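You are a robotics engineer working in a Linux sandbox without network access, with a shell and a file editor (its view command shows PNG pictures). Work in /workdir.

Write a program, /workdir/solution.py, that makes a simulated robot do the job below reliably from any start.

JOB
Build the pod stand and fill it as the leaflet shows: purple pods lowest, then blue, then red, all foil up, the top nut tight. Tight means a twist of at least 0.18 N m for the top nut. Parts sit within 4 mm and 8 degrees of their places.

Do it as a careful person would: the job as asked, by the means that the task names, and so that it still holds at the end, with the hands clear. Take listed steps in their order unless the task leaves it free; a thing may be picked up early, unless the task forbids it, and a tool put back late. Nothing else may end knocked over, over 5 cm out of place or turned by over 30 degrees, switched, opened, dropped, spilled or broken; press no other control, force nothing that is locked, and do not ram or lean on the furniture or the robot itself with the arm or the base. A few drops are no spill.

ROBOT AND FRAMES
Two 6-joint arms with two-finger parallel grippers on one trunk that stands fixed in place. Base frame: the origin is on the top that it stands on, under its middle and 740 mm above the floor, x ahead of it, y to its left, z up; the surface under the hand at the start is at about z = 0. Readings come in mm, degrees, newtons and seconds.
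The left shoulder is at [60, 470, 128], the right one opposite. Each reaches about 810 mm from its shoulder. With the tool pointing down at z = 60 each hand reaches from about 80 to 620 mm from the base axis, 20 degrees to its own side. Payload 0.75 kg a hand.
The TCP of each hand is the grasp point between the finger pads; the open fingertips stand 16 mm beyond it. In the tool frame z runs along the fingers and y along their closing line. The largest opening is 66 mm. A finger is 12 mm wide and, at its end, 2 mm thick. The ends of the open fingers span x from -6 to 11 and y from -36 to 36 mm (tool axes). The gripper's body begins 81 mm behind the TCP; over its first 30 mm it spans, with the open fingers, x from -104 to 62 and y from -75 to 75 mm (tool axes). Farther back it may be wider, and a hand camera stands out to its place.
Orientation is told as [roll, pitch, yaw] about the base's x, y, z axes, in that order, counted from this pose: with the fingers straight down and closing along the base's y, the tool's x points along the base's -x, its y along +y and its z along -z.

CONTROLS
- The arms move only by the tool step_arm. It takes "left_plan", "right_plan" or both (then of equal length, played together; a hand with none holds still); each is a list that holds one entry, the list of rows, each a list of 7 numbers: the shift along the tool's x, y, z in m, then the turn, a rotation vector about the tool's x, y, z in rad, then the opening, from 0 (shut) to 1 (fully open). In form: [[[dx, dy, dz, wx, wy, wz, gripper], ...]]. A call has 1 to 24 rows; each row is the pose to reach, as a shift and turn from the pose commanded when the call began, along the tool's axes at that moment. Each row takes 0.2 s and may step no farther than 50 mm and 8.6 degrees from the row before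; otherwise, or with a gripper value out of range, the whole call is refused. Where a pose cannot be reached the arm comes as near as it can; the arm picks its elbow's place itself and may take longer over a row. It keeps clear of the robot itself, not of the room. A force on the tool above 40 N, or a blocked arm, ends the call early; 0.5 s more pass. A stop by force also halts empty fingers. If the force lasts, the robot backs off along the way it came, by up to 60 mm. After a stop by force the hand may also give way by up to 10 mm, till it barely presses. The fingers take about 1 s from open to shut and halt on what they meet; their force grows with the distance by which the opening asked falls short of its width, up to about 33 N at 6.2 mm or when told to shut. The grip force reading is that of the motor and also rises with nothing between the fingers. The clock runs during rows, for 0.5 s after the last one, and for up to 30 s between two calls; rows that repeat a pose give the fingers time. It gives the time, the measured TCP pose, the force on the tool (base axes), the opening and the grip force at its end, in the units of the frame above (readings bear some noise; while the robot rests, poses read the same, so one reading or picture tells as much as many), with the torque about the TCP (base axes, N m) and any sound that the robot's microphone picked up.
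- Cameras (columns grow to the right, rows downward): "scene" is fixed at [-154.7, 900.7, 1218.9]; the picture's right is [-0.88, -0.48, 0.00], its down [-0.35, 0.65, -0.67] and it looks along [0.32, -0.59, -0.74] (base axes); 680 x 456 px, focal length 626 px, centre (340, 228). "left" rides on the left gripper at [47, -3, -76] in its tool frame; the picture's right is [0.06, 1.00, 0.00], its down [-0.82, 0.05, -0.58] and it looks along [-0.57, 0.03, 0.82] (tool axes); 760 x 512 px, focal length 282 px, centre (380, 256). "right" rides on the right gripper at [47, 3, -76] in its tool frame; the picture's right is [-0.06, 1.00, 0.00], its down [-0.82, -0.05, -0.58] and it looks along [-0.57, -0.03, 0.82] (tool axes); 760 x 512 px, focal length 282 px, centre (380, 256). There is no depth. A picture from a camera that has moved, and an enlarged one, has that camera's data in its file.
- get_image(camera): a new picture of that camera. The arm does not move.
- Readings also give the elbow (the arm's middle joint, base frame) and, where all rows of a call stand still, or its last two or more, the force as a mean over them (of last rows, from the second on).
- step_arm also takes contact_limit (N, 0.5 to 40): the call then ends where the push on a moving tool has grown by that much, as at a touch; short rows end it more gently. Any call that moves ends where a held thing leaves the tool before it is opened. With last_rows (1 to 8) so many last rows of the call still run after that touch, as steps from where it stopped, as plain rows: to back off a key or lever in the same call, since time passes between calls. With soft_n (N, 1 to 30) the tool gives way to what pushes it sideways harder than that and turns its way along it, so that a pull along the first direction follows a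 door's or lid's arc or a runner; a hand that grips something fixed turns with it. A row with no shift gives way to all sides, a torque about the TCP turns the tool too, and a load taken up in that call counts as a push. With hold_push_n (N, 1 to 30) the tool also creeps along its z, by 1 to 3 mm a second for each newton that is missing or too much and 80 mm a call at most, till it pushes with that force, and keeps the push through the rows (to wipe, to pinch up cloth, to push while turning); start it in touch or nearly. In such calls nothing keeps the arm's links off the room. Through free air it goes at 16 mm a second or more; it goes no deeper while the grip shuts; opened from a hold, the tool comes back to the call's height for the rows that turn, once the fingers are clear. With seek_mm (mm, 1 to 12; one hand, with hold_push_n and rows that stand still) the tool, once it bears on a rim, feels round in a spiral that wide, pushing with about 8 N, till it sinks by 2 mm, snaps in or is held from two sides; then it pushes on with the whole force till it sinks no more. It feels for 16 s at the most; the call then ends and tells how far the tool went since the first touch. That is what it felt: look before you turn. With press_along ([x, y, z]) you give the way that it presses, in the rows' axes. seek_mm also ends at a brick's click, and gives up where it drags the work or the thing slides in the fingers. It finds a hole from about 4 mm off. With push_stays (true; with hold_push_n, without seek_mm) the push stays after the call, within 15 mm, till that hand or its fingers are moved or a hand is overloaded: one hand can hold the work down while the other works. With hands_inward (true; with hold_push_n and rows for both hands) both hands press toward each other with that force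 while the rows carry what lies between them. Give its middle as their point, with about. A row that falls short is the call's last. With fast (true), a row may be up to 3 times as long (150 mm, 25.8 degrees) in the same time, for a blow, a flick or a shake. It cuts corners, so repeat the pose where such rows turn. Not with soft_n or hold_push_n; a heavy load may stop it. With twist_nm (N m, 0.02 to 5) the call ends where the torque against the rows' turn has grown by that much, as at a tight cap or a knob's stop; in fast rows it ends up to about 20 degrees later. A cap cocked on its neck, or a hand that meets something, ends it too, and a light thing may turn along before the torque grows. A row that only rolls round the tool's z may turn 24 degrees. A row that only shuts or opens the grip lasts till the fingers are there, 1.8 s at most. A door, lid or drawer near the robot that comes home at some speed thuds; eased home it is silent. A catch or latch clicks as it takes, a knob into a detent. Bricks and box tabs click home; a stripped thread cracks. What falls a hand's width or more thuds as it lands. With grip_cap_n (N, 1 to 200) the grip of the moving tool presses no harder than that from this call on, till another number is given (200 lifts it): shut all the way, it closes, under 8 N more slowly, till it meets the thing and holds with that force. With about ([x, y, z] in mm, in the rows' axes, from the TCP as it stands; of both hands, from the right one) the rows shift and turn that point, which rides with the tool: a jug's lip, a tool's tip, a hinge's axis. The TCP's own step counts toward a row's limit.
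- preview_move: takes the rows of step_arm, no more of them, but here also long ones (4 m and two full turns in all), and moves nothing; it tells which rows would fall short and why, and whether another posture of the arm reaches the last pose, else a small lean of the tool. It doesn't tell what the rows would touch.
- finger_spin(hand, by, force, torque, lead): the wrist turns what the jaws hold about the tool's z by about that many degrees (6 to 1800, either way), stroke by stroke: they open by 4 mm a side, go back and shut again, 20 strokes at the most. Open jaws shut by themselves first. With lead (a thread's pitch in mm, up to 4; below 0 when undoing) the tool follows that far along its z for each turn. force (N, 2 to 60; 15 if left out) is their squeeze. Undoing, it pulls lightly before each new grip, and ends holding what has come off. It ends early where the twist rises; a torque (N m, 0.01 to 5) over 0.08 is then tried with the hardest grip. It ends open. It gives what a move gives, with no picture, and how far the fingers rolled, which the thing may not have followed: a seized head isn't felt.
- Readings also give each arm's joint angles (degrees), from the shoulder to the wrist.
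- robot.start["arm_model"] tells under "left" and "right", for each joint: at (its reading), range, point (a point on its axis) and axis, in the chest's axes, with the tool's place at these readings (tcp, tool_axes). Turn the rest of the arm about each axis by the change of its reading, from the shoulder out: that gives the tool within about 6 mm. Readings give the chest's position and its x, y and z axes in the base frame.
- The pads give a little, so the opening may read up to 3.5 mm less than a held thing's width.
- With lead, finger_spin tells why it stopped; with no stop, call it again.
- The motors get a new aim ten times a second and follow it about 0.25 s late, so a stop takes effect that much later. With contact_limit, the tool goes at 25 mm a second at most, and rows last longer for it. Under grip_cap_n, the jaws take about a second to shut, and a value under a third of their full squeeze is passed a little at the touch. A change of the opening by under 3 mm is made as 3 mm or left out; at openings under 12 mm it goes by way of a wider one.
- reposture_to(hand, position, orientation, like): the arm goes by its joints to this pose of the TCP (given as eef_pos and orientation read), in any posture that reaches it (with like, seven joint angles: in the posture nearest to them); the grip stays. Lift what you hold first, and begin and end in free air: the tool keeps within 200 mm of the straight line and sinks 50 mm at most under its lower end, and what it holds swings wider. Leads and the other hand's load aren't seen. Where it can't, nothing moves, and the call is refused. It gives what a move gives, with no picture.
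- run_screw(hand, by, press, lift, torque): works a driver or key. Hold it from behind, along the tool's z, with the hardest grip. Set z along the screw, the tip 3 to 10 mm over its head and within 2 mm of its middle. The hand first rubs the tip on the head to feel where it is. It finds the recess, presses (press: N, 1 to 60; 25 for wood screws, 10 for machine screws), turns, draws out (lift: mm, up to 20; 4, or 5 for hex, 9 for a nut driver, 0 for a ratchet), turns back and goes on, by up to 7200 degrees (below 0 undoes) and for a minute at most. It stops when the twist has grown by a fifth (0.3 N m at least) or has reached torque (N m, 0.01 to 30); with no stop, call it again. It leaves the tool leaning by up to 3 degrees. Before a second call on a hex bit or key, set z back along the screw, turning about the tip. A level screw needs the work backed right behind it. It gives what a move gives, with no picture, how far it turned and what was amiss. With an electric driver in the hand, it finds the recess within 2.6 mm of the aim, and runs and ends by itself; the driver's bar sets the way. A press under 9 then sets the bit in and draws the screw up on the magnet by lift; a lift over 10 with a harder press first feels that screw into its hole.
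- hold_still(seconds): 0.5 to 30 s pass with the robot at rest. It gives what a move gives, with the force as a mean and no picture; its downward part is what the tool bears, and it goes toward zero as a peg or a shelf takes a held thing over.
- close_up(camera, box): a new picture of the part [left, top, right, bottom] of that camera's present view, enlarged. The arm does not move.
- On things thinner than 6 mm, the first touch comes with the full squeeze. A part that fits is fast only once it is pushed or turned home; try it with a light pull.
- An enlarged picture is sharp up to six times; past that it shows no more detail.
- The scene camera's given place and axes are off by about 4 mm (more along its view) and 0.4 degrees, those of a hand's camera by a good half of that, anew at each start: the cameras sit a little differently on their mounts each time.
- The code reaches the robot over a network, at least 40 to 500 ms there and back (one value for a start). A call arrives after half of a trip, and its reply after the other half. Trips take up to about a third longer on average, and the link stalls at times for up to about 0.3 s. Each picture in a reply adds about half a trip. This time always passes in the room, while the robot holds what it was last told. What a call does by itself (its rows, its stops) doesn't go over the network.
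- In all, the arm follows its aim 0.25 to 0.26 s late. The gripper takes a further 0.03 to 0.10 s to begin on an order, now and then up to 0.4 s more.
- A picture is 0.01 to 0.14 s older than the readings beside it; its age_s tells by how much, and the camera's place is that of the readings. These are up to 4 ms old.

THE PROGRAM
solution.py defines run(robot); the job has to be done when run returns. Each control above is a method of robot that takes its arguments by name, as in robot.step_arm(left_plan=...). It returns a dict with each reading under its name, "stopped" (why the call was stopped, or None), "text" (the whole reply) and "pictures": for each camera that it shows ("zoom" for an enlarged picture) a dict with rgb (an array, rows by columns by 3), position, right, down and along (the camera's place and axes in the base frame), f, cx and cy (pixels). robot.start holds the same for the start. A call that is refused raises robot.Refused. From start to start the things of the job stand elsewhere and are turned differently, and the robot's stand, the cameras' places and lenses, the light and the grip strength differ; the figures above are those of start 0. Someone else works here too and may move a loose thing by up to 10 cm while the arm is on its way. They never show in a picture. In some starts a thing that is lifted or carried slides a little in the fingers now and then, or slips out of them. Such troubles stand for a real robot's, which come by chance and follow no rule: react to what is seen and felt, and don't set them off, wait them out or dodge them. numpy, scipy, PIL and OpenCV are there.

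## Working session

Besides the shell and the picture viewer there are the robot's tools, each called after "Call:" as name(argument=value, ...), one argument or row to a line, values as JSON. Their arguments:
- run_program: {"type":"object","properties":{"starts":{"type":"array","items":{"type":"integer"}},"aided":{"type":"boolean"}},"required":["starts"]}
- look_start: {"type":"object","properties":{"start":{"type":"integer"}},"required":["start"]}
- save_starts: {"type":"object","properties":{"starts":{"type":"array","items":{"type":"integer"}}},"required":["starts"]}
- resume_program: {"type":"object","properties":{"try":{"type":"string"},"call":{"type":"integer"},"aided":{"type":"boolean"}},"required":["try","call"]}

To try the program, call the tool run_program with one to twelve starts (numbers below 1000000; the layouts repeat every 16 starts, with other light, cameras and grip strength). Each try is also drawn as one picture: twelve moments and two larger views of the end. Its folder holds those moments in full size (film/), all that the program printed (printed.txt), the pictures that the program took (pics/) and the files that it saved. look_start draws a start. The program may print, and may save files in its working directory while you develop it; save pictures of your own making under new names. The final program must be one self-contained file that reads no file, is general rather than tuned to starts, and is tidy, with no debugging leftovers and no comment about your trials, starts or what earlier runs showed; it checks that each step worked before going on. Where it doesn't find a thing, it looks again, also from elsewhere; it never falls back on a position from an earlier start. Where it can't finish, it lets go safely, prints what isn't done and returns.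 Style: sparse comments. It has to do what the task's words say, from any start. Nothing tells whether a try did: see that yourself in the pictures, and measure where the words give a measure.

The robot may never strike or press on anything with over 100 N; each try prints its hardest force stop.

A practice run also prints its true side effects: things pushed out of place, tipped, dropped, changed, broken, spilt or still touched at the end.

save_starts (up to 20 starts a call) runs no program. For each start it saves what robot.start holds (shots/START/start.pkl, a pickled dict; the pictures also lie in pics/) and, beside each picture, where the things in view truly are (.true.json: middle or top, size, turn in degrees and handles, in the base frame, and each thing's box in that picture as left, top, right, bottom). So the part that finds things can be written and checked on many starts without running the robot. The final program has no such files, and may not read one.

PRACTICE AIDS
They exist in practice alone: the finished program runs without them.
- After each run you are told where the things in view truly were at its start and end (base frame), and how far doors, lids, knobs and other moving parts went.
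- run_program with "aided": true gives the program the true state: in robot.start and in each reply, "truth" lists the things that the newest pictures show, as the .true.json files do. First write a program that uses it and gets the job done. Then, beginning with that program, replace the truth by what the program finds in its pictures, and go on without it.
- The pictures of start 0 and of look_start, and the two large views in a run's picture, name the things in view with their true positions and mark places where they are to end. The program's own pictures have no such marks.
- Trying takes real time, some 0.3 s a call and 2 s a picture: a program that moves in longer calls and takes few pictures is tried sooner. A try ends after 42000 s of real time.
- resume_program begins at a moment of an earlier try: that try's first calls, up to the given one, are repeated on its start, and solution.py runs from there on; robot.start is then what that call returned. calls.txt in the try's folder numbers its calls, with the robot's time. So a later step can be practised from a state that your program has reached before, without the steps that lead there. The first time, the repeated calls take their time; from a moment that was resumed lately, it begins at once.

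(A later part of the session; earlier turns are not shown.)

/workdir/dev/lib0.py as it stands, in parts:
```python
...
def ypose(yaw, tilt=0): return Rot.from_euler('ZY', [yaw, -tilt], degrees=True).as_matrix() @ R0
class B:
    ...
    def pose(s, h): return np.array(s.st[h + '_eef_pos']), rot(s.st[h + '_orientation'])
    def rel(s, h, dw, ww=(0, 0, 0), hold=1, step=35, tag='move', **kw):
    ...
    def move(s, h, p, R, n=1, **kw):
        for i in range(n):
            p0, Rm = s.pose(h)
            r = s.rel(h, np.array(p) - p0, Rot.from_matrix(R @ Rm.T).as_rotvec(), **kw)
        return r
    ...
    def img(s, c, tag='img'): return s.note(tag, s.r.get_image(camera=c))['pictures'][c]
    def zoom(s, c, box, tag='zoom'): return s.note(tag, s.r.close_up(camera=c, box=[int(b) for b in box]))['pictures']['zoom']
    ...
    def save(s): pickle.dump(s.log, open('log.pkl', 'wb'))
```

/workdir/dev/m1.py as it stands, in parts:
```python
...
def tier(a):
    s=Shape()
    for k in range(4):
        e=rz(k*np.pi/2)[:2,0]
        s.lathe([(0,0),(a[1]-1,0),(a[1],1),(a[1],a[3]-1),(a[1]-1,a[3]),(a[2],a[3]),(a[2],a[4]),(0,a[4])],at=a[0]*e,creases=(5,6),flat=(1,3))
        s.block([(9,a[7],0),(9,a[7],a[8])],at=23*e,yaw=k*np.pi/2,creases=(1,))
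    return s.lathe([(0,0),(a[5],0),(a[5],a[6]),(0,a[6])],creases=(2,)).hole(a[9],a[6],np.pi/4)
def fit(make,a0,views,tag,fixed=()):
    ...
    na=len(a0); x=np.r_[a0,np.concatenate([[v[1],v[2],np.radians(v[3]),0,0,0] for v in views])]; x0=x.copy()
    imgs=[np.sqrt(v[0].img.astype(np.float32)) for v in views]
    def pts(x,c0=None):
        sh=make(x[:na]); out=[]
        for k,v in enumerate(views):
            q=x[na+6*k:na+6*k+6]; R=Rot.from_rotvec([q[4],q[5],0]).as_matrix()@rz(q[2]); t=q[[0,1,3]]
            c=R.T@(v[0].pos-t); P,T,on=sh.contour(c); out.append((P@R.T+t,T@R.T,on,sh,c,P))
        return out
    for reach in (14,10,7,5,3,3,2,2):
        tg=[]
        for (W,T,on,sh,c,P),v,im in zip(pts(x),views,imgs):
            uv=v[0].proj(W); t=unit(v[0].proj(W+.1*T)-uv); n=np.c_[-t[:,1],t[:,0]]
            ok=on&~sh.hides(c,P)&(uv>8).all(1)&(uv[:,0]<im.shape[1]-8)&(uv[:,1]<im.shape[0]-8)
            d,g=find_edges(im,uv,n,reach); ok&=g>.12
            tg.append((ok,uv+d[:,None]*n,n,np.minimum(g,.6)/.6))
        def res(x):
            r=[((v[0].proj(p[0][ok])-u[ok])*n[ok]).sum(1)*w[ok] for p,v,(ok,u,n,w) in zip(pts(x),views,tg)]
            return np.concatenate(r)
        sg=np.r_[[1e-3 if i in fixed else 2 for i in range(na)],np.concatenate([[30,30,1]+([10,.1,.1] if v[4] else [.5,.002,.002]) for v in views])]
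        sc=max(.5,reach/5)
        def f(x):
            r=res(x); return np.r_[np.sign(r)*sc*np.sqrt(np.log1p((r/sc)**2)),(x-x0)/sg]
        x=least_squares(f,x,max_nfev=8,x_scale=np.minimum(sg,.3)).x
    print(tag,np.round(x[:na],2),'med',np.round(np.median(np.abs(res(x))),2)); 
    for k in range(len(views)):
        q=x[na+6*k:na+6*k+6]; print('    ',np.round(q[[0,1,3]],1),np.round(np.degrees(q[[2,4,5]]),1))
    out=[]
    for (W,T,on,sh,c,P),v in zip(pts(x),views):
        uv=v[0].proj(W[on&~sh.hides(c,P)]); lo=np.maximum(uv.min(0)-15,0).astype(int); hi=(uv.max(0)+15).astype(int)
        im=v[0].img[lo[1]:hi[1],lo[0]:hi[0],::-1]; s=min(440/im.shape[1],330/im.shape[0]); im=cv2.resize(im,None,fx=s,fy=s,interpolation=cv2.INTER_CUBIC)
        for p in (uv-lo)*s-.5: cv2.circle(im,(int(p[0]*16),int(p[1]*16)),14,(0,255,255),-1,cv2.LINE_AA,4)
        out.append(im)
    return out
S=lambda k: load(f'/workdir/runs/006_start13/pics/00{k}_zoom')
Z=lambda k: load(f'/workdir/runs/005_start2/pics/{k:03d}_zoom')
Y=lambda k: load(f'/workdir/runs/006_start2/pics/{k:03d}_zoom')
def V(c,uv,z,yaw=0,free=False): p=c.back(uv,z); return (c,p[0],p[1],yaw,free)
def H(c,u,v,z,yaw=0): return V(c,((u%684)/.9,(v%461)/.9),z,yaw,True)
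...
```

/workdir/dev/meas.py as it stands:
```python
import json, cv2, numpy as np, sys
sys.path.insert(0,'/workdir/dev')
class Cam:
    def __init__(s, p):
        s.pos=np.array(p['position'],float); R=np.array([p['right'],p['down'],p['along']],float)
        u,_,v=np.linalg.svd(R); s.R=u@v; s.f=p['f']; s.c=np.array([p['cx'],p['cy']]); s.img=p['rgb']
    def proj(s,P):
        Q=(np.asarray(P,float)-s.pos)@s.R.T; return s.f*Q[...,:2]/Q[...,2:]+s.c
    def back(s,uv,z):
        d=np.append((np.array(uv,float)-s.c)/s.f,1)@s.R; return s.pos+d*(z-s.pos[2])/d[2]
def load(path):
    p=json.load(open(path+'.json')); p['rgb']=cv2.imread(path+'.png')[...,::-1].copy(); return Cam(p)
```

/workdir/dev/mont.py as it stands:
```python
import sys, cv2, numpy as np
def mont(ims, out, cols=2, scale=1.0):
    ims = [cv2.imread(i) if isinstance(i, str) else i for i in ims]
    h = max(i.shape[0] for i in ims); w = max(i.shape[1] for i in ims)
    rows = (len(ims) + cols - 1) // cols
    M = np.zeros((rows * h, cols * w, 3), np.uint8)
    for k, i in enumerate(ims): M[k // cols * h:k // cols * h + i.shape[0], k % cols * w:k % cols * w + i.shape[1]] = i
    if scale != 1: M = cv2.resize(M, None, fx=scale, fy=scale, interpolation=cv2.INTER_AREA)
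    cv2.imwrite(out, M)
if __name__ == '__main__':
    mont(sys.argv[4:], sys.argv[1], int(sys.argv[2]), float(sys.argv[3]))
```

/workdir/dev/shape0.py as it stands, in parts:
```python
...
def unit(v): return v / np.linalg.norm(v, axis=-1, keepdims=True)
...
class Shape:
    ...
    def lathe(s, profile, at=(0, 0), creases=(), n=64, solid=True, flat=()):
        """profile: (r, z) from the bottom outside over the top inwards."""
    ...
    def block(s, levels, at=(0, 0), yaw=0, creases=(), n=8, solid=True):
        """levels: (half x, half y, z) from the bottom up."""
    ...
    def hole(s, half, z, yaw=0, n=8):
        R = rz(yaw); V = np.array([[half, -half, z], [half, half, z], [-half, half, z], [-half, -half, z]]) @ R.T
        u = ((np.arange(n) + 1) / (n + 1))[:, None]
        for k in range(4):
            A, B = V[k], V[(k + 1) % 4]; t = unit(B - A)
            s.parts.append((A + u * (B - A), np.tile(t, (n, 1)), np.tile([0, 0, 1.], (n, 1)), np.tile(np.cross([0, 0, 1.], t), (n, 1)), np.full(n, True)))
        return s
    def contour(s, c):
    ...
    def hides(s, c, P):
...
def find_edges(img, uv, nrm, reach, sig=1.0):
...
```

View /tmp/a.png

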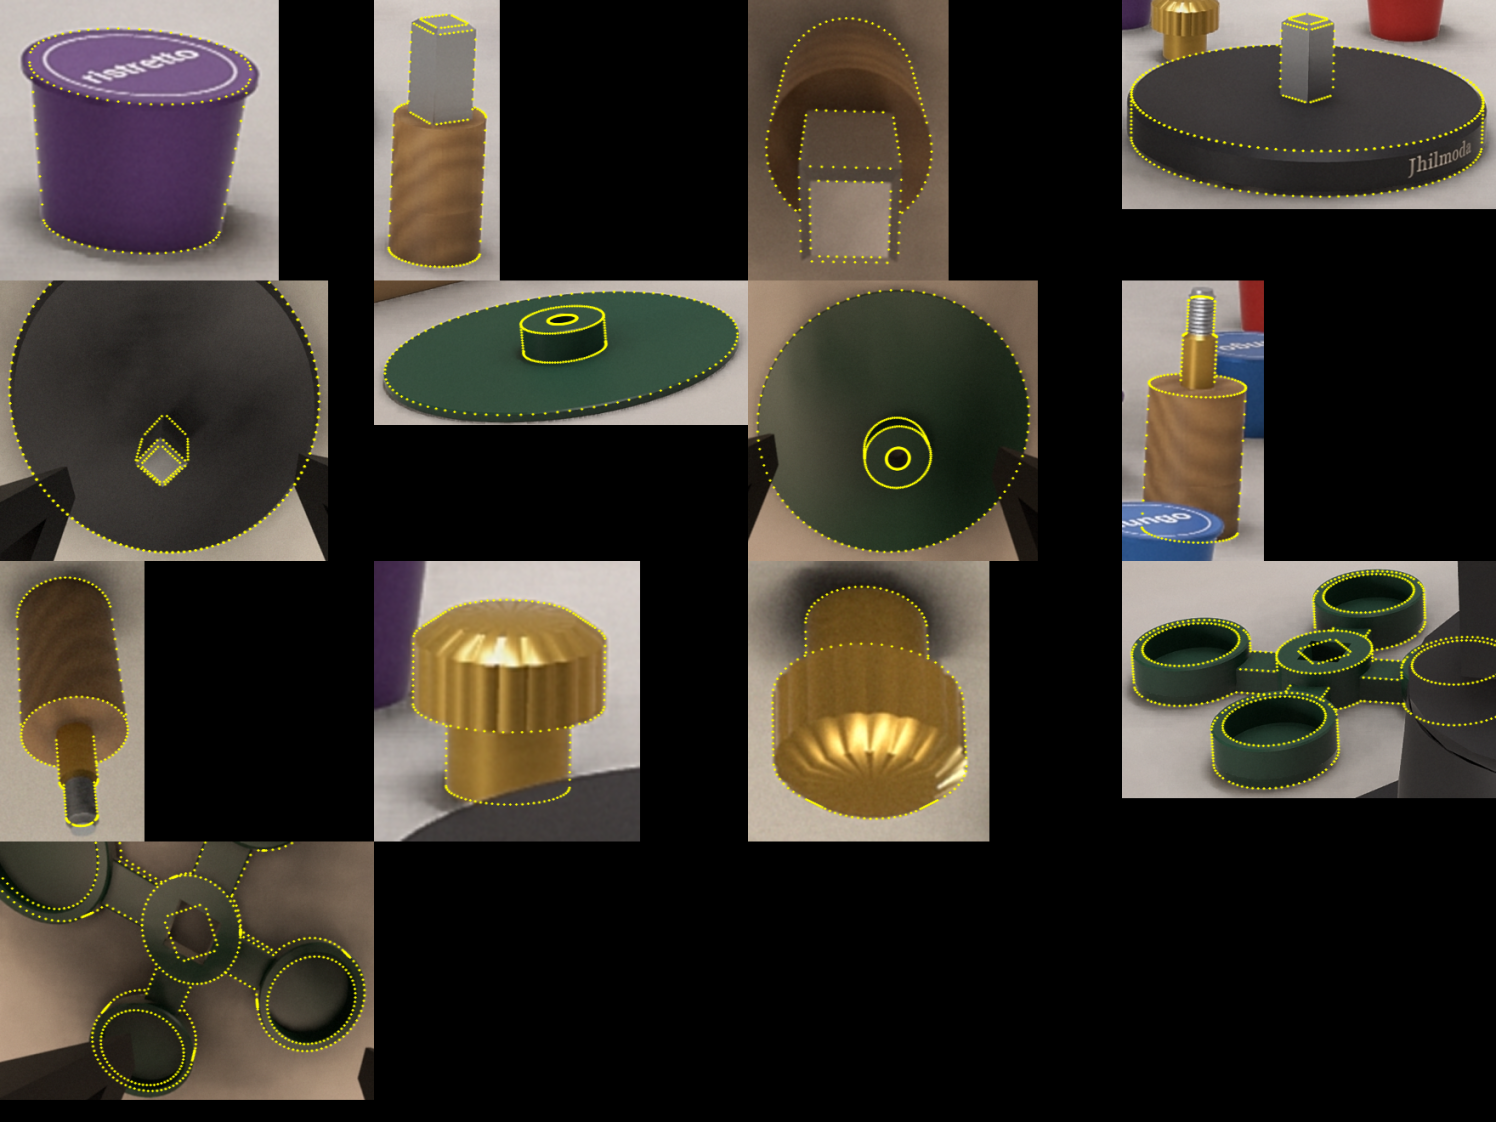

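```bash
cd /workdir; python3 - <<'EOF'
s=open('dev/m1.py').read()
s=s[:s.index('o=[]\n')]
s=s.replace("hole(a[9],a[6],np.pi/4)","hole(a[9],a[6],0)").replace("for reach in (14,10,7,5,3,3,2,2):","for reach in (14,10,7,5,3,3,2,2,1.5,1.5):").replace("sg=np.r_[[1e-3 if i in fixed else 2","sg=np.r_[[1e-3 if i in fixed or reach>4 else 2").replace("440/im.shape[1],330/im.shape[0]","700/im.shape[1],400/im.shape[0]")
s+='''
np.set_printoptions(suppress=True)
o=[]
o+=fit(pod,[14.5,17,18.8,27,1.2],[V(S(4),(192,336),27),V(S(4),(162,183),27),V(S(4),(560,348),27),V(S(1),(328,33),27)],'pod',(4,))[:1]
o+=fit(base,[67,16,2.5,2.5,7,46],[V(S(1),(214,90),46,1),H(Z(32),995,270,46,2)],'base')
o+=fit(lid,[68,3,16,14,5.5],[V(S(2),(341,179),14),H(Z(21),1042,762,14),H(Y(22),345,700,14)],'lid')[:1]
fit(top,[14,44,4.8,59,3.8,73],[V(S(4),(200,9),73),H(Y(10),353,328,73)],'top')
o+=fit(tier,[48,20,16.4,14,4,16,14,7,9,7.5],[V(S(3),(417,202),14,-141),H(Z(15),265,582,14,114)],'tier')
mont(o,'/tmp/a.png',3,.75)
'''
open('dev/m2.py','w').write(s)
EOF
rm /tmp/a.png; python3 dev/m2.py | grep -v '^    '
```

```text
pod [14.22 17.47 19.05 27.25  1.2 ] med 0.11
base [68.27 16.22  2.88  3.18  7.1  46.42] med 0.15
lid [68.86  0.84 16.11 13.4   5.65] med 0.25
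top [13.97 44.22  4.85 59.07  3.81 73.34] med 0.14
tier [48.29 20.08 16.33 13.55  4.   16.1  14.07  6.98  8.83  7.28] med 0.3
```

View /tmp/a.png

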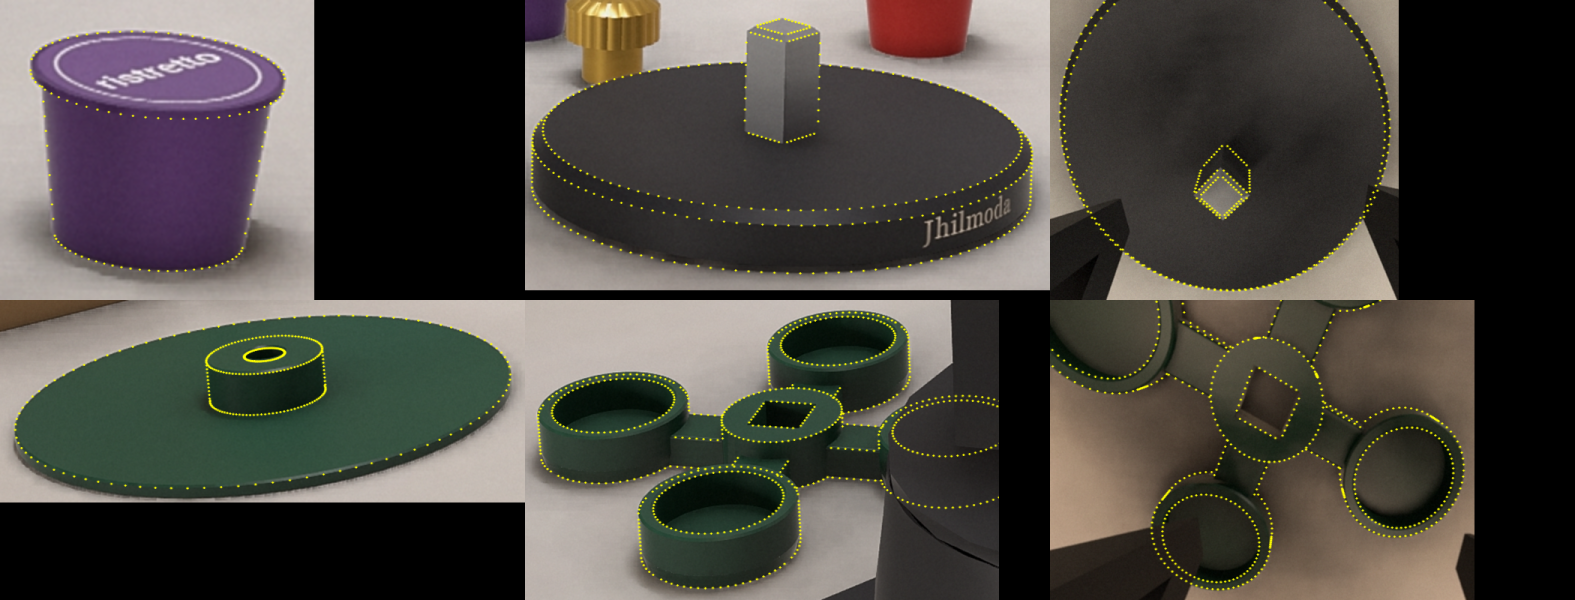

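```bash
cd /workdir
cat > dev/col.py <<'EOF'
import json,cv2,numpy as np,pickle,sys
sys.path.insert(0,'/workdir/dev')
from mont import mont
def balance(rgb):
    im=rgb.astype(np.float32); s=im[::4,::4].reshape(-1,3); v=s.sum(1)
    sat=(s.max(1)-s.min(1))/(s.max(1)+1)
    ok=(v>np.percentile(v,60))&(sat<.42); w=np.median(s[ok],0)
    return im/w, w
out=[]
st={}
for i in range(16):
    d=pickle.load(open(f'shots/{i}/start.pkl','rb'))
    for c in ('left','right'):
        im,w=balance(d['pictures'][c]['rgb'])
        hsv=cv2.cvtColor(im,cv2.COLOR_RGB2HSV)
        for t in json.load(open(f'shots/{i}/pics/000_{c}.true.json'))['things']:
            if 'box' in t:
                l,tp,r,b=t['box']; h=hsv[tp:b,l:r].reshape(-1,3); h=h[(h[:,1]>.25)&(h[:,2]>.2)]
                if len(h)>100:
                    hh=np.where(h[:,0]>330,h[:,0]-360,h[:,0]); st.setdefault(t['name'],[]).append([np.median(hh),np.median(h[:,1]),np.median(h[:,2])])
        if c=='right' or i<2: print(i,c,w,end='; ')
        if i in (1,3,4,5,10,11,13,15,9): out.append(d['pictures'][c]['rgb'][::-1,::-1,::-1])
print()
for k,v in st.items(): print(k,len(v),np.round(np.percentile(v,[2,20,50,80,98],axis=0).T,2).tolist())
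mont(out[:12],'/tmp/a.png',4,.5)
EOF
python3 dev/col.py
```

```text
0 left [175. 161. 142.]; 0 right [173. 161. 145.]; 1 left [224. 216. 196.]; 1 right [161. 154. 140.]; 2 right [164. 152. 137.]; 3 right [172. 171. 168.]; 4 right [158. 146. 134.]; 5 right [180. 170. 158.]; 6 right [178. 171. 157.]; 7 right [177. 164. 150.]; 8 right [220. 200. 181.]; 9 right [177. 158. 136.]; 10 right [149. 143. 138.]; 11 right [155. 153. 149.]; 12 right [169. 157. 142.]; 13 right [197. 190. 183.]; 14 right [169. 161. 147.]; 15 right [179. 173. 164.]; 
pod tier 53 [[146.47, 151.19, 152.59, 154.65, 155.8], [0.27, 0.33, 0.37, 0.4, 0.43], [0.27, 0.31, 0.34, 0.37, 0.38]]
ristretto coffee pod 64 [[262.99, 267.09, 270.0, 271.18, 272.8], [0.28, 0.38, 0.43, 0.46, 0.49], [0.39, 0.53, 0.61, 0.7, 1.07]]
post 38 [[28.6, 30.54, 31.05, 31.65, 80.15], [0.31, 0.4, 0.43, 0.46, 0.47], [0.45, 0.5, 0.53, 0.56, 0.62]]
lungo coffee pod 70 [[215.43, 216.44, 217.13, 217.65, 219.63], [0.38, 0.56, 0.61, 0.66, 0.69], [0.55, 0.71, 0.8, 0.91, 1.24]]
decaf coffee pod 42 [[-2.19, 1.33, 1.75, 2.3, 3.02], [0.33, 0.58, 0.66, 0.7, 0.72], [0.54, 0.71, 0.8, 0.92, 1.15]]
```

View /tmp/a.png

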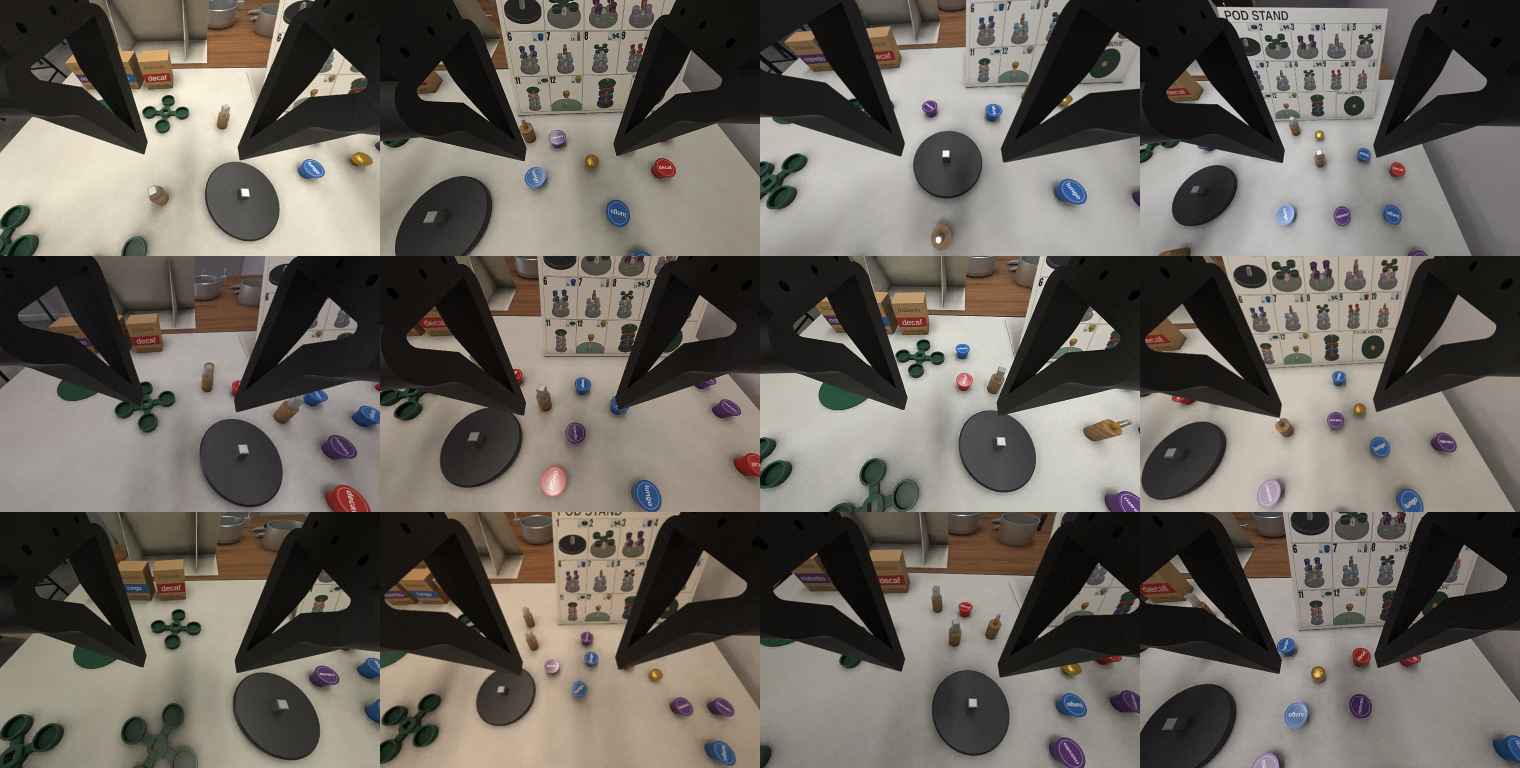

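```bash
cd /workdir; cat > dev/kin0.py <<'EOF'
UPPER, FORE, HAND, BEND = 305.94, 300.0, 199.7, np.radians(11.31)
def rz(a):
    c, s = np.cos(a), np.sin(a); return np.array([[c, -s, 0], [s, c, 0], [0, 0, 1.]])
def ry(a):
    c, s = np.cos(a), np.sin(a); return np.array([[c, 0, s], [0, 1., 0], [-s, 0, c]])
SH = {'left': np.array([60., 470, 128]), 'right': np.array([60., -470, 128])}
def qof(h, ja):
    q = np.radians(np.delete(ja, 2)); return q * ([-1, 1, 1, -1, 1, -1] if h == 'left' else 1)
def fk(h, q):
    A = rz(q[0]); e = SH[h] + A @ ry(q[1] + BEND)[:, 2] * UPPER; B = A @ ry(q[1] + q[2]); w = e + B[:, 2] * FORE
    R = B @ rz(q[3]) @ ry(q[4]) @ rz(q[5]); return w + HAND * R[:, 2], R, e
def ik(h, p, R):
    w = p - HAND * R[:, 2] - SH[h]; d = np.linalg.norm(w)
    if d > UPPER + FORE - 1 or d < 60: return None
    q0 = np.arctan2(w[1], w[0]); lean = np.arctan2(np.hypot(w[0], w[1]), w[2])
    a = np.arccos((UPPER**2 + d * d - FORE**2) / (2 * UPPER * d)); b = np.arccos((FORE**2 + d * d - UPPER**2) / (2 * FORE * d))
    q1 = lean - a - BEND; q2 = lean + b - q1; M = (rz(q0) @ ry(q1 + q2)).T @ R
    return np.array([q0, q1, q2, np.arctan2(M[1, 2], M[0, 2]), np.arccos(np.clip(M[2, 2], -1, 1)), np.arctan2(M[2, 1], -M[2, 0])])
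EOF
cat > dev/e3.py <<'EOF'
def run(robot):
    b = B(robot); rng = np.random.default_rng(int(abs(robot.start['left_eef_pos'][0]) * 10))
    for h in ('left', 'right'):
        p, R, e = fk(h, qof(h, b.st[h + '_joint angles'])); print(np.round(p - b.pose(h)[0], 2), np.round(np.degrees(Rot.from_matrix(R @ b.pose(h)[1].T).as_rotvec()), 2))
    b.move('left', [250, 330, 200], ypose(0))
    for h, sg in (('right', -1), ('left', 1)):
        n = 0; last = None
        while n < 22:
            p = np.array([rng.uniform(170, 420), sg * rng.uniform(-10, 400), rng.uniform(115, 230)])
            rad = np.degrees(np.arctan2(p[1] - SH[h][1], p[0] - 60))
            yaw = rad + rng.uniform(-60, 60); R = ypose(yaw, rng.choice([0, 0, 15, 30])); q = ik(h, p, R)
            if q is None or q[4] < .7 or q[2] < .45 or fk(h, q)[2][1] < -540 or (yaw * sg > 25 and h == 'right'): continue
            b.move(h, p, R, 1); b.img(h, 'cal'); n += 1
        if h == 'right':
            b.move(h, [330, -20, 130], ypose(55, 20), 2)
            for ax in range(3):
                for st in [1.5] * 5 + [-1.5] * 7:
                    d = np.zeros(3); d[ax] = st; b.rel(h, d, tag='step'); b.zoom(h, [230, 60, 530, 262], 'step%d' % ax) if ax < 2 else 0
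            b.move(h, [250, -300, 200], ypose(0))
    b.save()
EOF
cat dev/lib0.py dev/kin0.py dev/e3.py > solution.py
```

```text
(no output)
```

Call:
run_program(
  starts=[0,5],
  aided=true,
)

```text
start 0: the program ran to its end; ended at 157 s after 152 calls; force stops 0; side effects: none; picture: runs/007_start0/film.png
truly, at the start (base frame, mm): pod tier middle [366.0, 185.0, 7.0], turned -3.0 degrees; ristretto coffee pod middle [265.0, -115.0, 14.0], turned 4.0 degrees; ristretto coffee pod middle [193.0, -80.0, 14.0], turned 123.0 degrees; ristretto coffee pod middle [479.0, -211.0, 14.0], turned -130.0 degrees; ristretto coffee pod middle [168.0, -348.0, 14.0], turned 158.0 degrees; post middle [387.0, -189.0, 37.0], turned 75.0 degrees; pod tier middle [303.0, 347.0, 7.0], turned -97.0 degrees; lungo coffee pod middle [331.0, -92.0, 14.0], turned 9.0 degrees; lungo coffee pod middle [418.0, -348.0, 14.0], turned -103.0 degrees; lungo coffee pod middle [206.0, -247.0, 14.0], turned 91.0 degrees; lungo coffee pod middle [229.0, -451.0, 14.0], turned -118.0 degrees; post middle [501.0, 61.0, 37.0], turned 17.0 degrees; pod tier middle [562.0, 245.0, 7.0], turned -73.0 degrees; decaf coffee pod middle [494.0, -293.0, 14.0], turned 30.0 degrees; decaf coffee pod middle [486.0, -404.0, 14.0], turned 140.0 degrees; decaf coffee pod middle [279.0, -177.0, 14.0], turned -3.0 degrees
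truly, at the end (base frame, mm): pod tier middle [366.0, 185.0, 7.0], turned -3.0 degrees; ristretto coffee pod middle [265.0, -115.0, 14.0], turned 4.0 degrees; ristretto coffee pod middle [193.0, -80.0, 14.0], turned 123.0 degrees; ristretto coffee pod middle [479.0, -211.0, 14.0], turned -130.0 degrees; ristretto coffee pod middle [168.0, -348.0, 14.0], turned 158.0 degrees; post middle [387.0, -189.0, 37.0], turned 75.0 degrees; pod tier middle [303.0, 347.0, 7.0], turned -97.0 degrees; lungo coffee pod middle [331.0, -92.0, 14.0], turned 9.0 degrees; lungo coffee pod middle [418.0, -348.0, 14.0], turned -103.0 degrees; lungo coffee pod middle [206.0, -247.0, 14.0], turned 91.0 degrees; lungo coffee pod middle [229.0, -451.0, 14.0], turned -118.0 degrees; post middle [501.0, 61.0, 37.0], turned 17.0 degrees; pod tier middle [562.0, 245.0, 7.0], turned -73.0 degrees; decaf coffee pod middle [234.0, 191.0, 14.0], turned 44.0 degrees; decaf coffee pod middle [494.0, -293.0, 14.0], turned 30.0 degrees; decaf coffee pod middle [486.0, -404.0, 14.0], turned 140.0 degrees
[-0.22  0.13 -0.36] [ 0.05  0.07 -0.11]
[0.33 0.59 0.32] [ 0.06 -0.09  0.09]

start 5: the program ran to its end; ended at 195 s after 152 calls; force stops 0; side effects: none; picture: runs/007_start5/film.png
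truly, at the start (base frame, mm): pod tier middle [246.0, 213.0, 7.0], turned -68.0 degrees; ristretto coffee pod middle [166.0, -127.0, 14.0], turned 3.0 degrees; ristretto coffee pod middle [272.0, -157.0, 14.0], turned -154.0 degrees; ristretto coffee pod middle [388.0, -280.0, 14.0], turned -96.0 degrees; ristretto coffee pod middle [325.0, -498.0, 14.0], turned 81.0 degrees; post middle [473.0, 10.0, 37.0], turned 164.0 degrees; pod tier middle [265.0, 443.0, 7.0], turned 14.0 degrees; lungo coffee pod middle [327.0, -362.0, 14.0], turned -69.0 degrees; lungo coffee pod middle [505.0, -302.0, 14.0], turned -18.0 degrees; lungo coffee pod middle [581.0, 85.0, 14.0], turned 98.0 degrees; lungo coffee pod middle [240.0, -389.0, 14.0], turned -69.0 degrees; post middle [183.0, 67.0, 37.0], turned -27.0 degrees; pod tier middle [562.0, 201.0, 7.0], turned -92.0 degrees; decaf coffee pod middle [478.0, 79.0, 14.0], turned -13.0 degrees; decaf coffee pod middle [131.0, -236.0, 14.0], turned -42.0 degrees; decaf coffee pod middle [219.0, -271.0, 14.0], turned -5.0 degrees
truly, at the end (base frame, mm): pod tier middle [246.0, 213.0, 7.0], turned -68.0 degrees; ristretto coffee pod middle [166.0, -127.0, 14.0], turned 3.0 degrees; ristretto coffee pod middle [272.0, -157.0, 14.0], turned -154.0 degrees; ristretto coffee pod middle [388.0, -280.0, 14.0], turned -96.0 degrees; ristretto coffee pod middle [325.0, -498.0, 14.0], turned 81.0 degrees; post middle [473.0, 10.0, 37.0], turned 164.0 degrees; pod tier middle [265.0, 443.0, 7.0], turned 14.0 degrees; lungo coffee pod middle [327.0, -362.0, 14.0], turned -69.0 degrees; lungo coffee pod middle [505.0, -302.0, 14.0], turned -18.0 degrees; lungo coffee pod middle [581.0, 85.0, 14.0], turned 98.0 degrees; lungo coffee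 pod middle [240.0, -389.0, 14.0], turned -69.0 degrees; post middle [183.0, 67.0, 37.0], turned -27.0 degrees; pod tier middle [562.0, 201.0, 7.0], turned -92.0 degrees; decaf coffee pod middle [478.0, 79.0, 14.0], turned -13.0 degrees; decaf coffee pod middle [131.0, -236.0, 14.0], turned -42.0 degrees; decaf coffee pod middle [219.0, -271.0, 14.0], turned -5.0 degrees
[-0.42 -0.52  0.31] [-0.05  0.03 -0.  ]
[0.43 0.87 0.04] [0.06 0.05 0.09]
  !! stopped in row 5 (right hand): the arm was blocked (upper arm on something outside); the commanded pose is now the measured one []
```

```bash
cd /workdir; python3 - <<'EOF'
import pickle,numpy as np
np.set_printoptions(suppress=True,linewidth=200)
for s in (0,5):
    L=pickle.load(open(f'runs/007_start{s}/log.pkl','rb'))
    prev=None; rows=[]
    for t,r in L:
        if r['stopped'] and t=='move': print(r['right_elbow'],r['right_joint angles'],r['right_eef_pos'])
        if t=='step': rows.append(np.r_[np.array(r['right_eef_pos'])-prev,r['right_force']])
        prev=np.array(r['right_eef_pos'])
    rows=np.array(rows)
    for ax in range(3):
        print('ax',ax)
        for k in range(3): print('   d',rows[12*ax:12*ax+12,k].round(1))
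        print('   F',rows[12*ax:12*ax+12,3+ax].round(1))
EOF
```

```text
ax 0
   d [-1.   0.8  0.3  0.3  1.7  0.   0.2  0.   0.  -1.  -1.8 -1.4]
   d [ 0.4  1.1  0.4  0.6  0.7  0.   0.3  0.   0.2 -0.3  0.   0.5]
   d [-1.8  0.4 -0.4  0.4  0.4 -0.3  0.2  0.  -0.2 -1.4 -1.7 -0.1]
   F [-3.5 -3.4 -3.9 -4.9 -5.8 -4.3 -0.1  0.3  3.   3.6  4.1  4.1]
ax 1
   d [-0.7 -0.3 -0.7 -0.7  0.6  0.   0.1 -0.7 -0.2 -0.6 -1.   0.2]
   d [ 0.6  0.1 -0.1  1.8  1.9  0.   0.3 -1.2 -0.4 -1.3 -1.6 -2. ]
   d [ 0.1 -0.1  0.1  2.7 -0.1  0.   0.1 -2.5 -1.1 -2.5 -2.1  0.8]
   F [ 3.3  0.7 -6.2 -7.1 -8.2 -1.   3.8  5.5  6.9  7.2  8.3  8.6]
ax 2
   d [ 0.  -0.6 -0.3 -0.2 -0.4  0.   0.8  0.1  0.6  0.2 -0.3  0.1]
   d [ 0.1 -0.9 -0.8 -0.5 -0.4  0.   0.9  0.8  0.8  0.3 -0.4  0.1]
   d [ 0.  -0.1  0.4  0.1  0.8  0.2  0.4  0.1  0.4  0.1 -1.8  0. ]
   F [-1.5 -1.1 -2.4 -2.9 -3.5 -2.1 -1.1 -0.6 -0.3  0.9  1.6 -0.6]
[19.0, -539.9, 423.1] [59.7, -26.7, 0.0, 125.2, -12.6, 65.8, 39.3] [230.8, -257.1, 190.7]
ax 0
   d [ 0.6  1.1  0.2  1.7  1.3  0.   0.1  0.1 -0.6 -0.7 -1.4 -2.3]
   d [ 1.   1.7  0.7 -0.5  0.   0.   0.1  0.1  0.5  0.3 -0.4  0.4]
   d [-0.3  1.3 -0.1  0.   0.1 -0.1  0.1  0.  -0.1 -0.6 -1.2 -2.2]
   F [-3.5 -4.6 -4.2 -4.9 -4.8 -4.1 -1.4 -0.4  1.9  2.7  3.2  3.8]
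ax 1
   d [-0.3 -1.  -0.1  0.6  0.   0.   0.1 -0.4 -1.  -0.2 -0.5 -1.1]
   d [ 0.1  0.2  1.2  2.   0.9  0.   0.1 -0.3 -1.2 -0.8 -1.2 -1.5]
   d [ 0.   0.3  2.1  1.   0.4  0.   0.1 -1.1 -2.7 -1.8 -2.3  0.6]
   F [ 2.3 -4.4 -6.7 -6.6 -6.7 -2.6  2.6  3.6  6.   6.8  8.5  8.6]
ax 2
   d [ 0.4 -0.3 -0.7 -0.2  0.2  0.1  0.1  0.8  0.7 -0.2  0.1  0. ]
   d [-0.6 -1.1 -0.6 -0.3 -0.1  0.2  0.2  1.1  0.5 -0.1  0.  -0.3]
   d [ 0.3  0.5 -0.1  0.1  1.5  0.1  0.1  0.4  0.4 -0.9 -1.3 -1.1]
   F [-1.2 -2.1 -3.2 -3.5 -3.5 -1.9 -1.2  0.2  0.8  1.6  0.4  1. ]
```

```bash
cd /workdir
cat > dev/cal1.py <<'EOF'
import sys,pickle; sys.path.insert(0,'/workdir/dev')
from meas import *; from shape0 import *; from mont import mont
from scipy.spatial.transform import Rotation as Rot
from scipy.optimize import least_squares
POD=Shape().lathe([(0,0),(14.1,0),(17.4,25.8),(19,25.8),(19,27),(0,27)],flat=(3,),n=32)
POST=Shape().lathe([(0,0),(14,0),(14,44),(0,44)],n=32).block([(7,7,44),(7,7,72.5),(5.5,5.5,74)],creases=())
TIER=Shape()
for k in range(4):
    e=rz(k*np.pi/2)[:2,0]
    TIER.lathe([(0,0),(19,0),(20,1),(20,12.5),(19,13.5),(16.3,13.5),(16.3,4),(0,4)],at=48*e,flat=(1,3),n=32); TIER.block([(9,7,0),(9,7,9)],at=23*e,yaw=k*np.pi/2)
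TIER.lathe([(0,0),(16,0),(16,14),(0,14)],n=32)
BASE=Shape().lathe([(0,0),(68,0),(68,13),(65,16),(0,16)],n=96,flat=(2,)).block([(7,7,16),(7,7,44.5),(5.5,5.5,46)],creases=(1,))
LID=Shape().lathe([(0,0),(68,0),(68,3),(0,3)],n=96,flat=(1,))
HUE={'ris':270,'lun':217,'dec':2,'pod':152,'pos':31}
def balance(rgb):
    im=rgb.astype(np.float32); s=im[::4,::4].reshape(-1,3); v=s.sum(1); sat=(s.max(1)-s.min(1))/(s.max(1)+1)
    return im/np.median(s[(v>np.percentile(v,60))&(sat<.42)],0)
def solve(cam,things,fing,free=False):
    im=balance(cam.img); hsv=cv2.cvtColor(cv2.GaussianBlur(im,(0,0),1),cv2.COLOR_RGB2HSV)
    maps={k:cv2.GaussianBlur(((np.abs((hsv[...,0]-h+180)%360-180)<20)&(hsv[...,1]>.2)&(hsv[...,2]>.15)&~fing).astype(np.float32),(0,0),3) for k,h in HUE.items()}
    pts=[]
    for t in things:
        c=np.array(t['centre']); k=t['name'][:3]
        if k=='pod': pts+=[(k,c+rz(np.radians(t['yaw']+90*i))[:,0]*48) for i in range(4)]
        elif k=='pos': pts.append((k,c-[0,0,15]))
        else: pts.append((k,c+[0,0,8]))
    g=np.radians(np.arange(-8,8.1,.8)); W=np.stack(np.meshgrid(g,g,g),-1).reshape(-1,3); Rs=Rot.from_rotvec(W).as_matrix(); sc=-(W**2).sum(1)*10
    for k,P in pts:
        Q=np.einsum('nij,j->ni',Rs,cam.R@(P-cam.pos))
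        if Q[len(Q)//2,2]<50: continue
        uv=(cam.f*Q[:,:2]/Q[:,2:]+cam.c).astype(int); ok=(uv>=0).all(1)&(uv[:,0]<760)&(uv[:,1]<512); sc[ok]+=maps[k][uv[ok,1],uv[ok,0]]
    R0,p0=cam.R.copy(),cam.pos.copy()
    if not free: cam.R=Rs[sc.argmax()]@cam.R
    img=np.sqrt(cam.img.astype(np.float32))
    for reach in (10,7,5,3,2,2):
        Ws,Us,Ns,Gs=[],[],[],[]
        for t in things:
            sh={'pod':TIER,'pos':POST,'bas':BASE}.get(t['name'][:3],POD); R=rz(np.radians(t['yaw'])); o=np.array(t['centre'])*[1,1,0]
            if (cam.R@(o-cam.pos))[2]<60: continue
            c=R.T@(cam.pos-o); P,T,on=sh.contour(c); P,T=P[on],T[on]; k=~sh.hides(c,P); Wd=P[k]@R.T+o; T=T[k]@R.T
            uv=cam.proj(Wd); ok=(uv>6).all(1)&(uv[:,0]<754)&(uv[:,1]<506); ok[ok]&=~fing[uv[ok,1].astype(int),uv[ok,0].astype(int)]
            if ok.sum()<5: continue
            Wd,T,uv=Wd[ok],T[ok],uv[ok]; tt=unit(cam.proj(Wd+.1*T)-uv); n=np.c_[-tt[:,1],tt[:,0]]; d,gg=find_edges(img,uv,n,reach)
            Ws.append(Wd);Us.append(uv+d[:,None]*n);Ns.append(n);Gs.append(np.clip(gg/.6,0,1)*np.where(Wd[:,2]<1.5,.4,1))
        if not Ws: return None
        Wd,U,N,G=map(np.concatenate,(Ws,Us,Ns,Gs))
        def res(x):
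            Q=(Wd-cam.pos-x[:3])@Rot.from_rotvec(x[3:]).as_matrix()@cam.R.T; return ((cam.f*Q[:,:2]/Q[:,2:]+cam.c-U)*N).sum(1)*G
        s=least_squares(lambda x:np.r_[res(x),x[:3]/10],np.zeros(6),loss='cauchy',f_scale=max(.4,reach/4),x_scale=[1,1,1,.003,.003,.003],max_nfev=10)
        cam.pos=cam.pos+s.x[:3]; cam.R=cam.R@Rot.from_rotvec(s.x[3:]).as_matrix().T
    C=np.linalg.inv(s.jac.T@s.jac)
    return dict(p0=p0,R0=R0,p=cam.pos,R=cam.R,n=len(Ws),med=np.median(np.abs(s.fun)),C=C,uv=cam.proj(Wd))
if __name__=='__main__':
  np.set_printoptions(suppress=True,linewidth=200)
  out={}
  for run in sys.argv[1:]:
    L=pickle.load(open(f'runs/{run}/log.pkl','rb')); T={}
    for t,r in L:
        for x in r.get('truth',[]): T[tuple(x['centre'])]=x
    for h in ('right','left'):
        rs=[r for t,r in L if t=='cal' and h in r['pictures']]
        fing=cv2.dilate((np.percentile([r['pictures'][h]['rgb'].mean(2) for r in rs],80,axis=0)<75).astype(np.uint8),np.ones((9,9)))>0
        print(run,h); res=[]
        for r in rs:
            cam=Cam(r['pictures'][h]); s=solve(cam,list(T.values()),fing)
            if s is None: continue
            s['q']=r[h+'_joint angles']; s['tcp']=r[h+'_eef_pos']; s['ori']=r[h+'_orientation']; s['F']=r[h+'_force']; s['M']=r[h+'_moment']; res.append(s)
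            if run==sys.argv[1]: print(np.round(s['q']).astype(int),(s['p']-s['p0']).round(1),np.degrees(Rot.from_matrix(s['R'].T@s['R0']).as_rotvec()).round(1),s['n'],s['med'].round(2),np.sqrt(np.diag(s['C'])[:3]).max().round(1))
        out[run,h]=res
  pickle.dump(out,open('/tmp/cal.pkl','wb'))
EOF
time python3 dev/cal1.py 007_start0 007_start5
```

```text
007_start0 right
[ 43  -7   0 104   0  83  50] [ 1.1 -5.8  0. ] [-0.7  1.8  2.6] 12 0.45 0.8
[ 23  -8   0 111   0  77 -30] [ 5.2 -0.5 -1.6] [-0.4  2.6  3. ] 10 0.3 0.4
[ 42 -24   0 132   0  73 -42] [ 6.2 -1.3 -1.5] [-1.2  2.7  3.1] 13 0.33 0.3
[ 58  31   0  68   3  68 -13] [ 7.6 -4.3 -1. ] [-1.8  1.5  3.1] 3 0.37 0.8
[ 43 -31   0 122   0  88  33] [ 8.5 -6.7 -1. ] [-1.   2.6  3.3] 11 0.32 0.4
[ 36 -16   0 116   0  80  -1] [ 7.6 -3.7 -1.6] [-0.7  2.7  3.2] 11 0.32 0.4
[ 32 -12   0 121  13  61 -54] [ 4.9  0.3 -1.9] [-0.7  1.9  3.5] 13 0.36 0.4
[ 55  38   0  53   0  90 -31] [ 6.8 -3.6 -0.8] [-1.5  2.4  3.2] 7 0.31 0.3
[ 46 -27   0 137  -7  56  26] [ 9.1 -5.1 -2.1] [-2.   2.   2.7] 9 0.35 0.4
[70  2  0 91  0 87 57] [11.1 -8.7 -0.2] [-2.   1.9  3.2] 13 0.3 0.4
[52 30  0 62  1 88 54] [-3.6  2.  -5.2] [-2.   0.9  1.6] 7 0.24 0.6
[ 48 -19   0 121  -8  66  35] [ 8.5 -7.   5.2] [-2.1  3.2  2.4] 9 0.34 0.8
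[ 47 -18   0 115  29  76 -82] [ 2.3 -0.5 -1.3] [-0.1  0.9  4.1] 6 0.38 1.4
[ 71   6   0 100   0  75 -36] [ 7.3 -3.8 -1.4] [-2.   1.8  3.2] 8 0.24 0.4
[ 43 -31   0 121  14  84 -66] [23.7 -0.4  2.5] [0.1 5.9 3.8] 10 0.37 1.6
[69 14  0 89 -2 63  8] [ 9.5 -5.3 -0.8] [-2.3  1.1  3. ] 7 0.39 0.5
[ 37 -14   0 126   1  68 -59] [ 5.2 -0.8 -2. ] [-1.   2.7  3.1] 13 0.38 0.4
[ 43  -2   0 108 -14  47  27] [-2.4 -2.7 -2.8] [-2.7  0.6  1.3] 6 0.17 1.4
[ 61 -20   0 114   9  74 -39] [ 6.8 -2.9 -2.4] [-1.5  1.4  3.7] 10 0.31 0.6
[ 22 -14   0 119   1  75 -12] [ 6.4 -1.9 -1.2] [-0.2  2.7  3.1] 10 0.27 0.4
[75 28  0 69 -1 84 50] [ 9.3 -7.  -0.5] [-2.2  1.5  2.9] 8 0.27 0.4
[ 44  -2   0  98  28  72 -70] [ 4.2 -0.6 -0.5] [-0.3  0.9  4.1] 8 0.29 0.5
007_start0 left
[ 60   0   0 102 -30  68  75] [ 2.6  5.  -5.2] [ 2.3 -0.6 -0.8] 4 0.34 0.6
[ 71  28   0  67  -1  86 -41] [-8.7  7.5 -4.5] [ 0.9 -4.5 -1.2] 10 0.29 1.1
[46 23  0 82  0 60  2] [ 7.8 -1.8  3.2] [ 1.7  1.8 -0.1] 8 0.19 0.6
[52 30  0 61  0 89 40] [ 1.3  4.3 -3.5] [ 1.7  0.2 -1.4] 7 0.31 0.5
[ 58 -20   0 132 -15  63  74] [ 3.   4.7 -2.9] [ 2.2  0.  -1.3] 5 0.36 0.4
[ 58   1   0  95   0  84 -18] [ 5.1  3.1 -2.4] [ 1.8  0.1 -1.4] 15 0.27 0.4
[ 67 -21   0 120  -6  67  24] [ 5.5  3.9 -2.7] [ 2.1 -0.3 -1.3] 12 0.31 0.5
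[ 35 -29   0 129   0  80   7] [ 2.7  4.2 -0. ] [ 1.7  0.8 -1.5] 7 0.36 0.7
[56 13  0 77  0 92 37] [ 3.3  4.4 -3. ] [ 1.7  0.4 -1.3] 11 0.28 0.5
[ 78 -27   0 133 -32  72  92] [ 4.7  4.5 -3. ] [ 2.3 -0.8 -0.7] 4 0.37 0.5
[ 66 -21   0 117 -30  80  84] [ 3.2  4.1 -4.1] [ 2.4 -0.4 -0.7] 4 0.33 0.6
[  3 -46   0 133  30  88 -80] [ 3.8  0.8 -3.3] [ 0.9  0.7 -1.9] 16 0.31 0.5
[ 69  20   0  85  -1  76 -25] [-12.9   0.1   4.7] [ 2.8 -6.8 -1.6] 11 0.23 1.0
[ 66   3   0 100 -22  55  46] [9.2 6.1 2.8] [ 1.2  0.2 -0.5] 7 0.42 0.8
[ 35 -13   0 111   1  82 -14] [ 4.   3.8 -1.8] [ 1.6  0.7 -1.5] 13 0.31 0.4
[ 28  -7   0 120  -6  52  20] [ 1.8  3.3 -2.3] [ 2.   0.8 -1.5] 4 0.39 0.5
[ 11 -28   0 126  14  76 -66] [ 3.9  1.4 -2.5] [ 1.1  1.  -1.8] 17 0.31 0.4
[ 45   4   0 101   0  75 -36] [ 4.9  2.7 -2.2] [ 1.7  0.6 -1.5] 16 0.3 0.3
[ 36 -33   0 138 -19  50  38] [ 8.7 10.4  4.4] [ 0.3  2.3 -0.8] 4 0.33 0.9
[ 56 -24   0 129  14  48 -29] [ 5.4  1.8 -3.8] [ 1.9 -0.2 -1.6] 15 0.31 0.5
[ 54 -18   0 119   0  79  15] [ 4.3  4.2 -1.4] [ 1.9  0.3 -1.5] 13 0.32 0.3
[ 28 -18   0 126  -1  56   4] [ 2.4  4.2 -3. ] [ 1.7  0.7 -1.6] 7 0.4 0.3
007_start5 right
007_start5 left
real	0m13.290s
user	0m12.722s
sys	0m1.083s
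```

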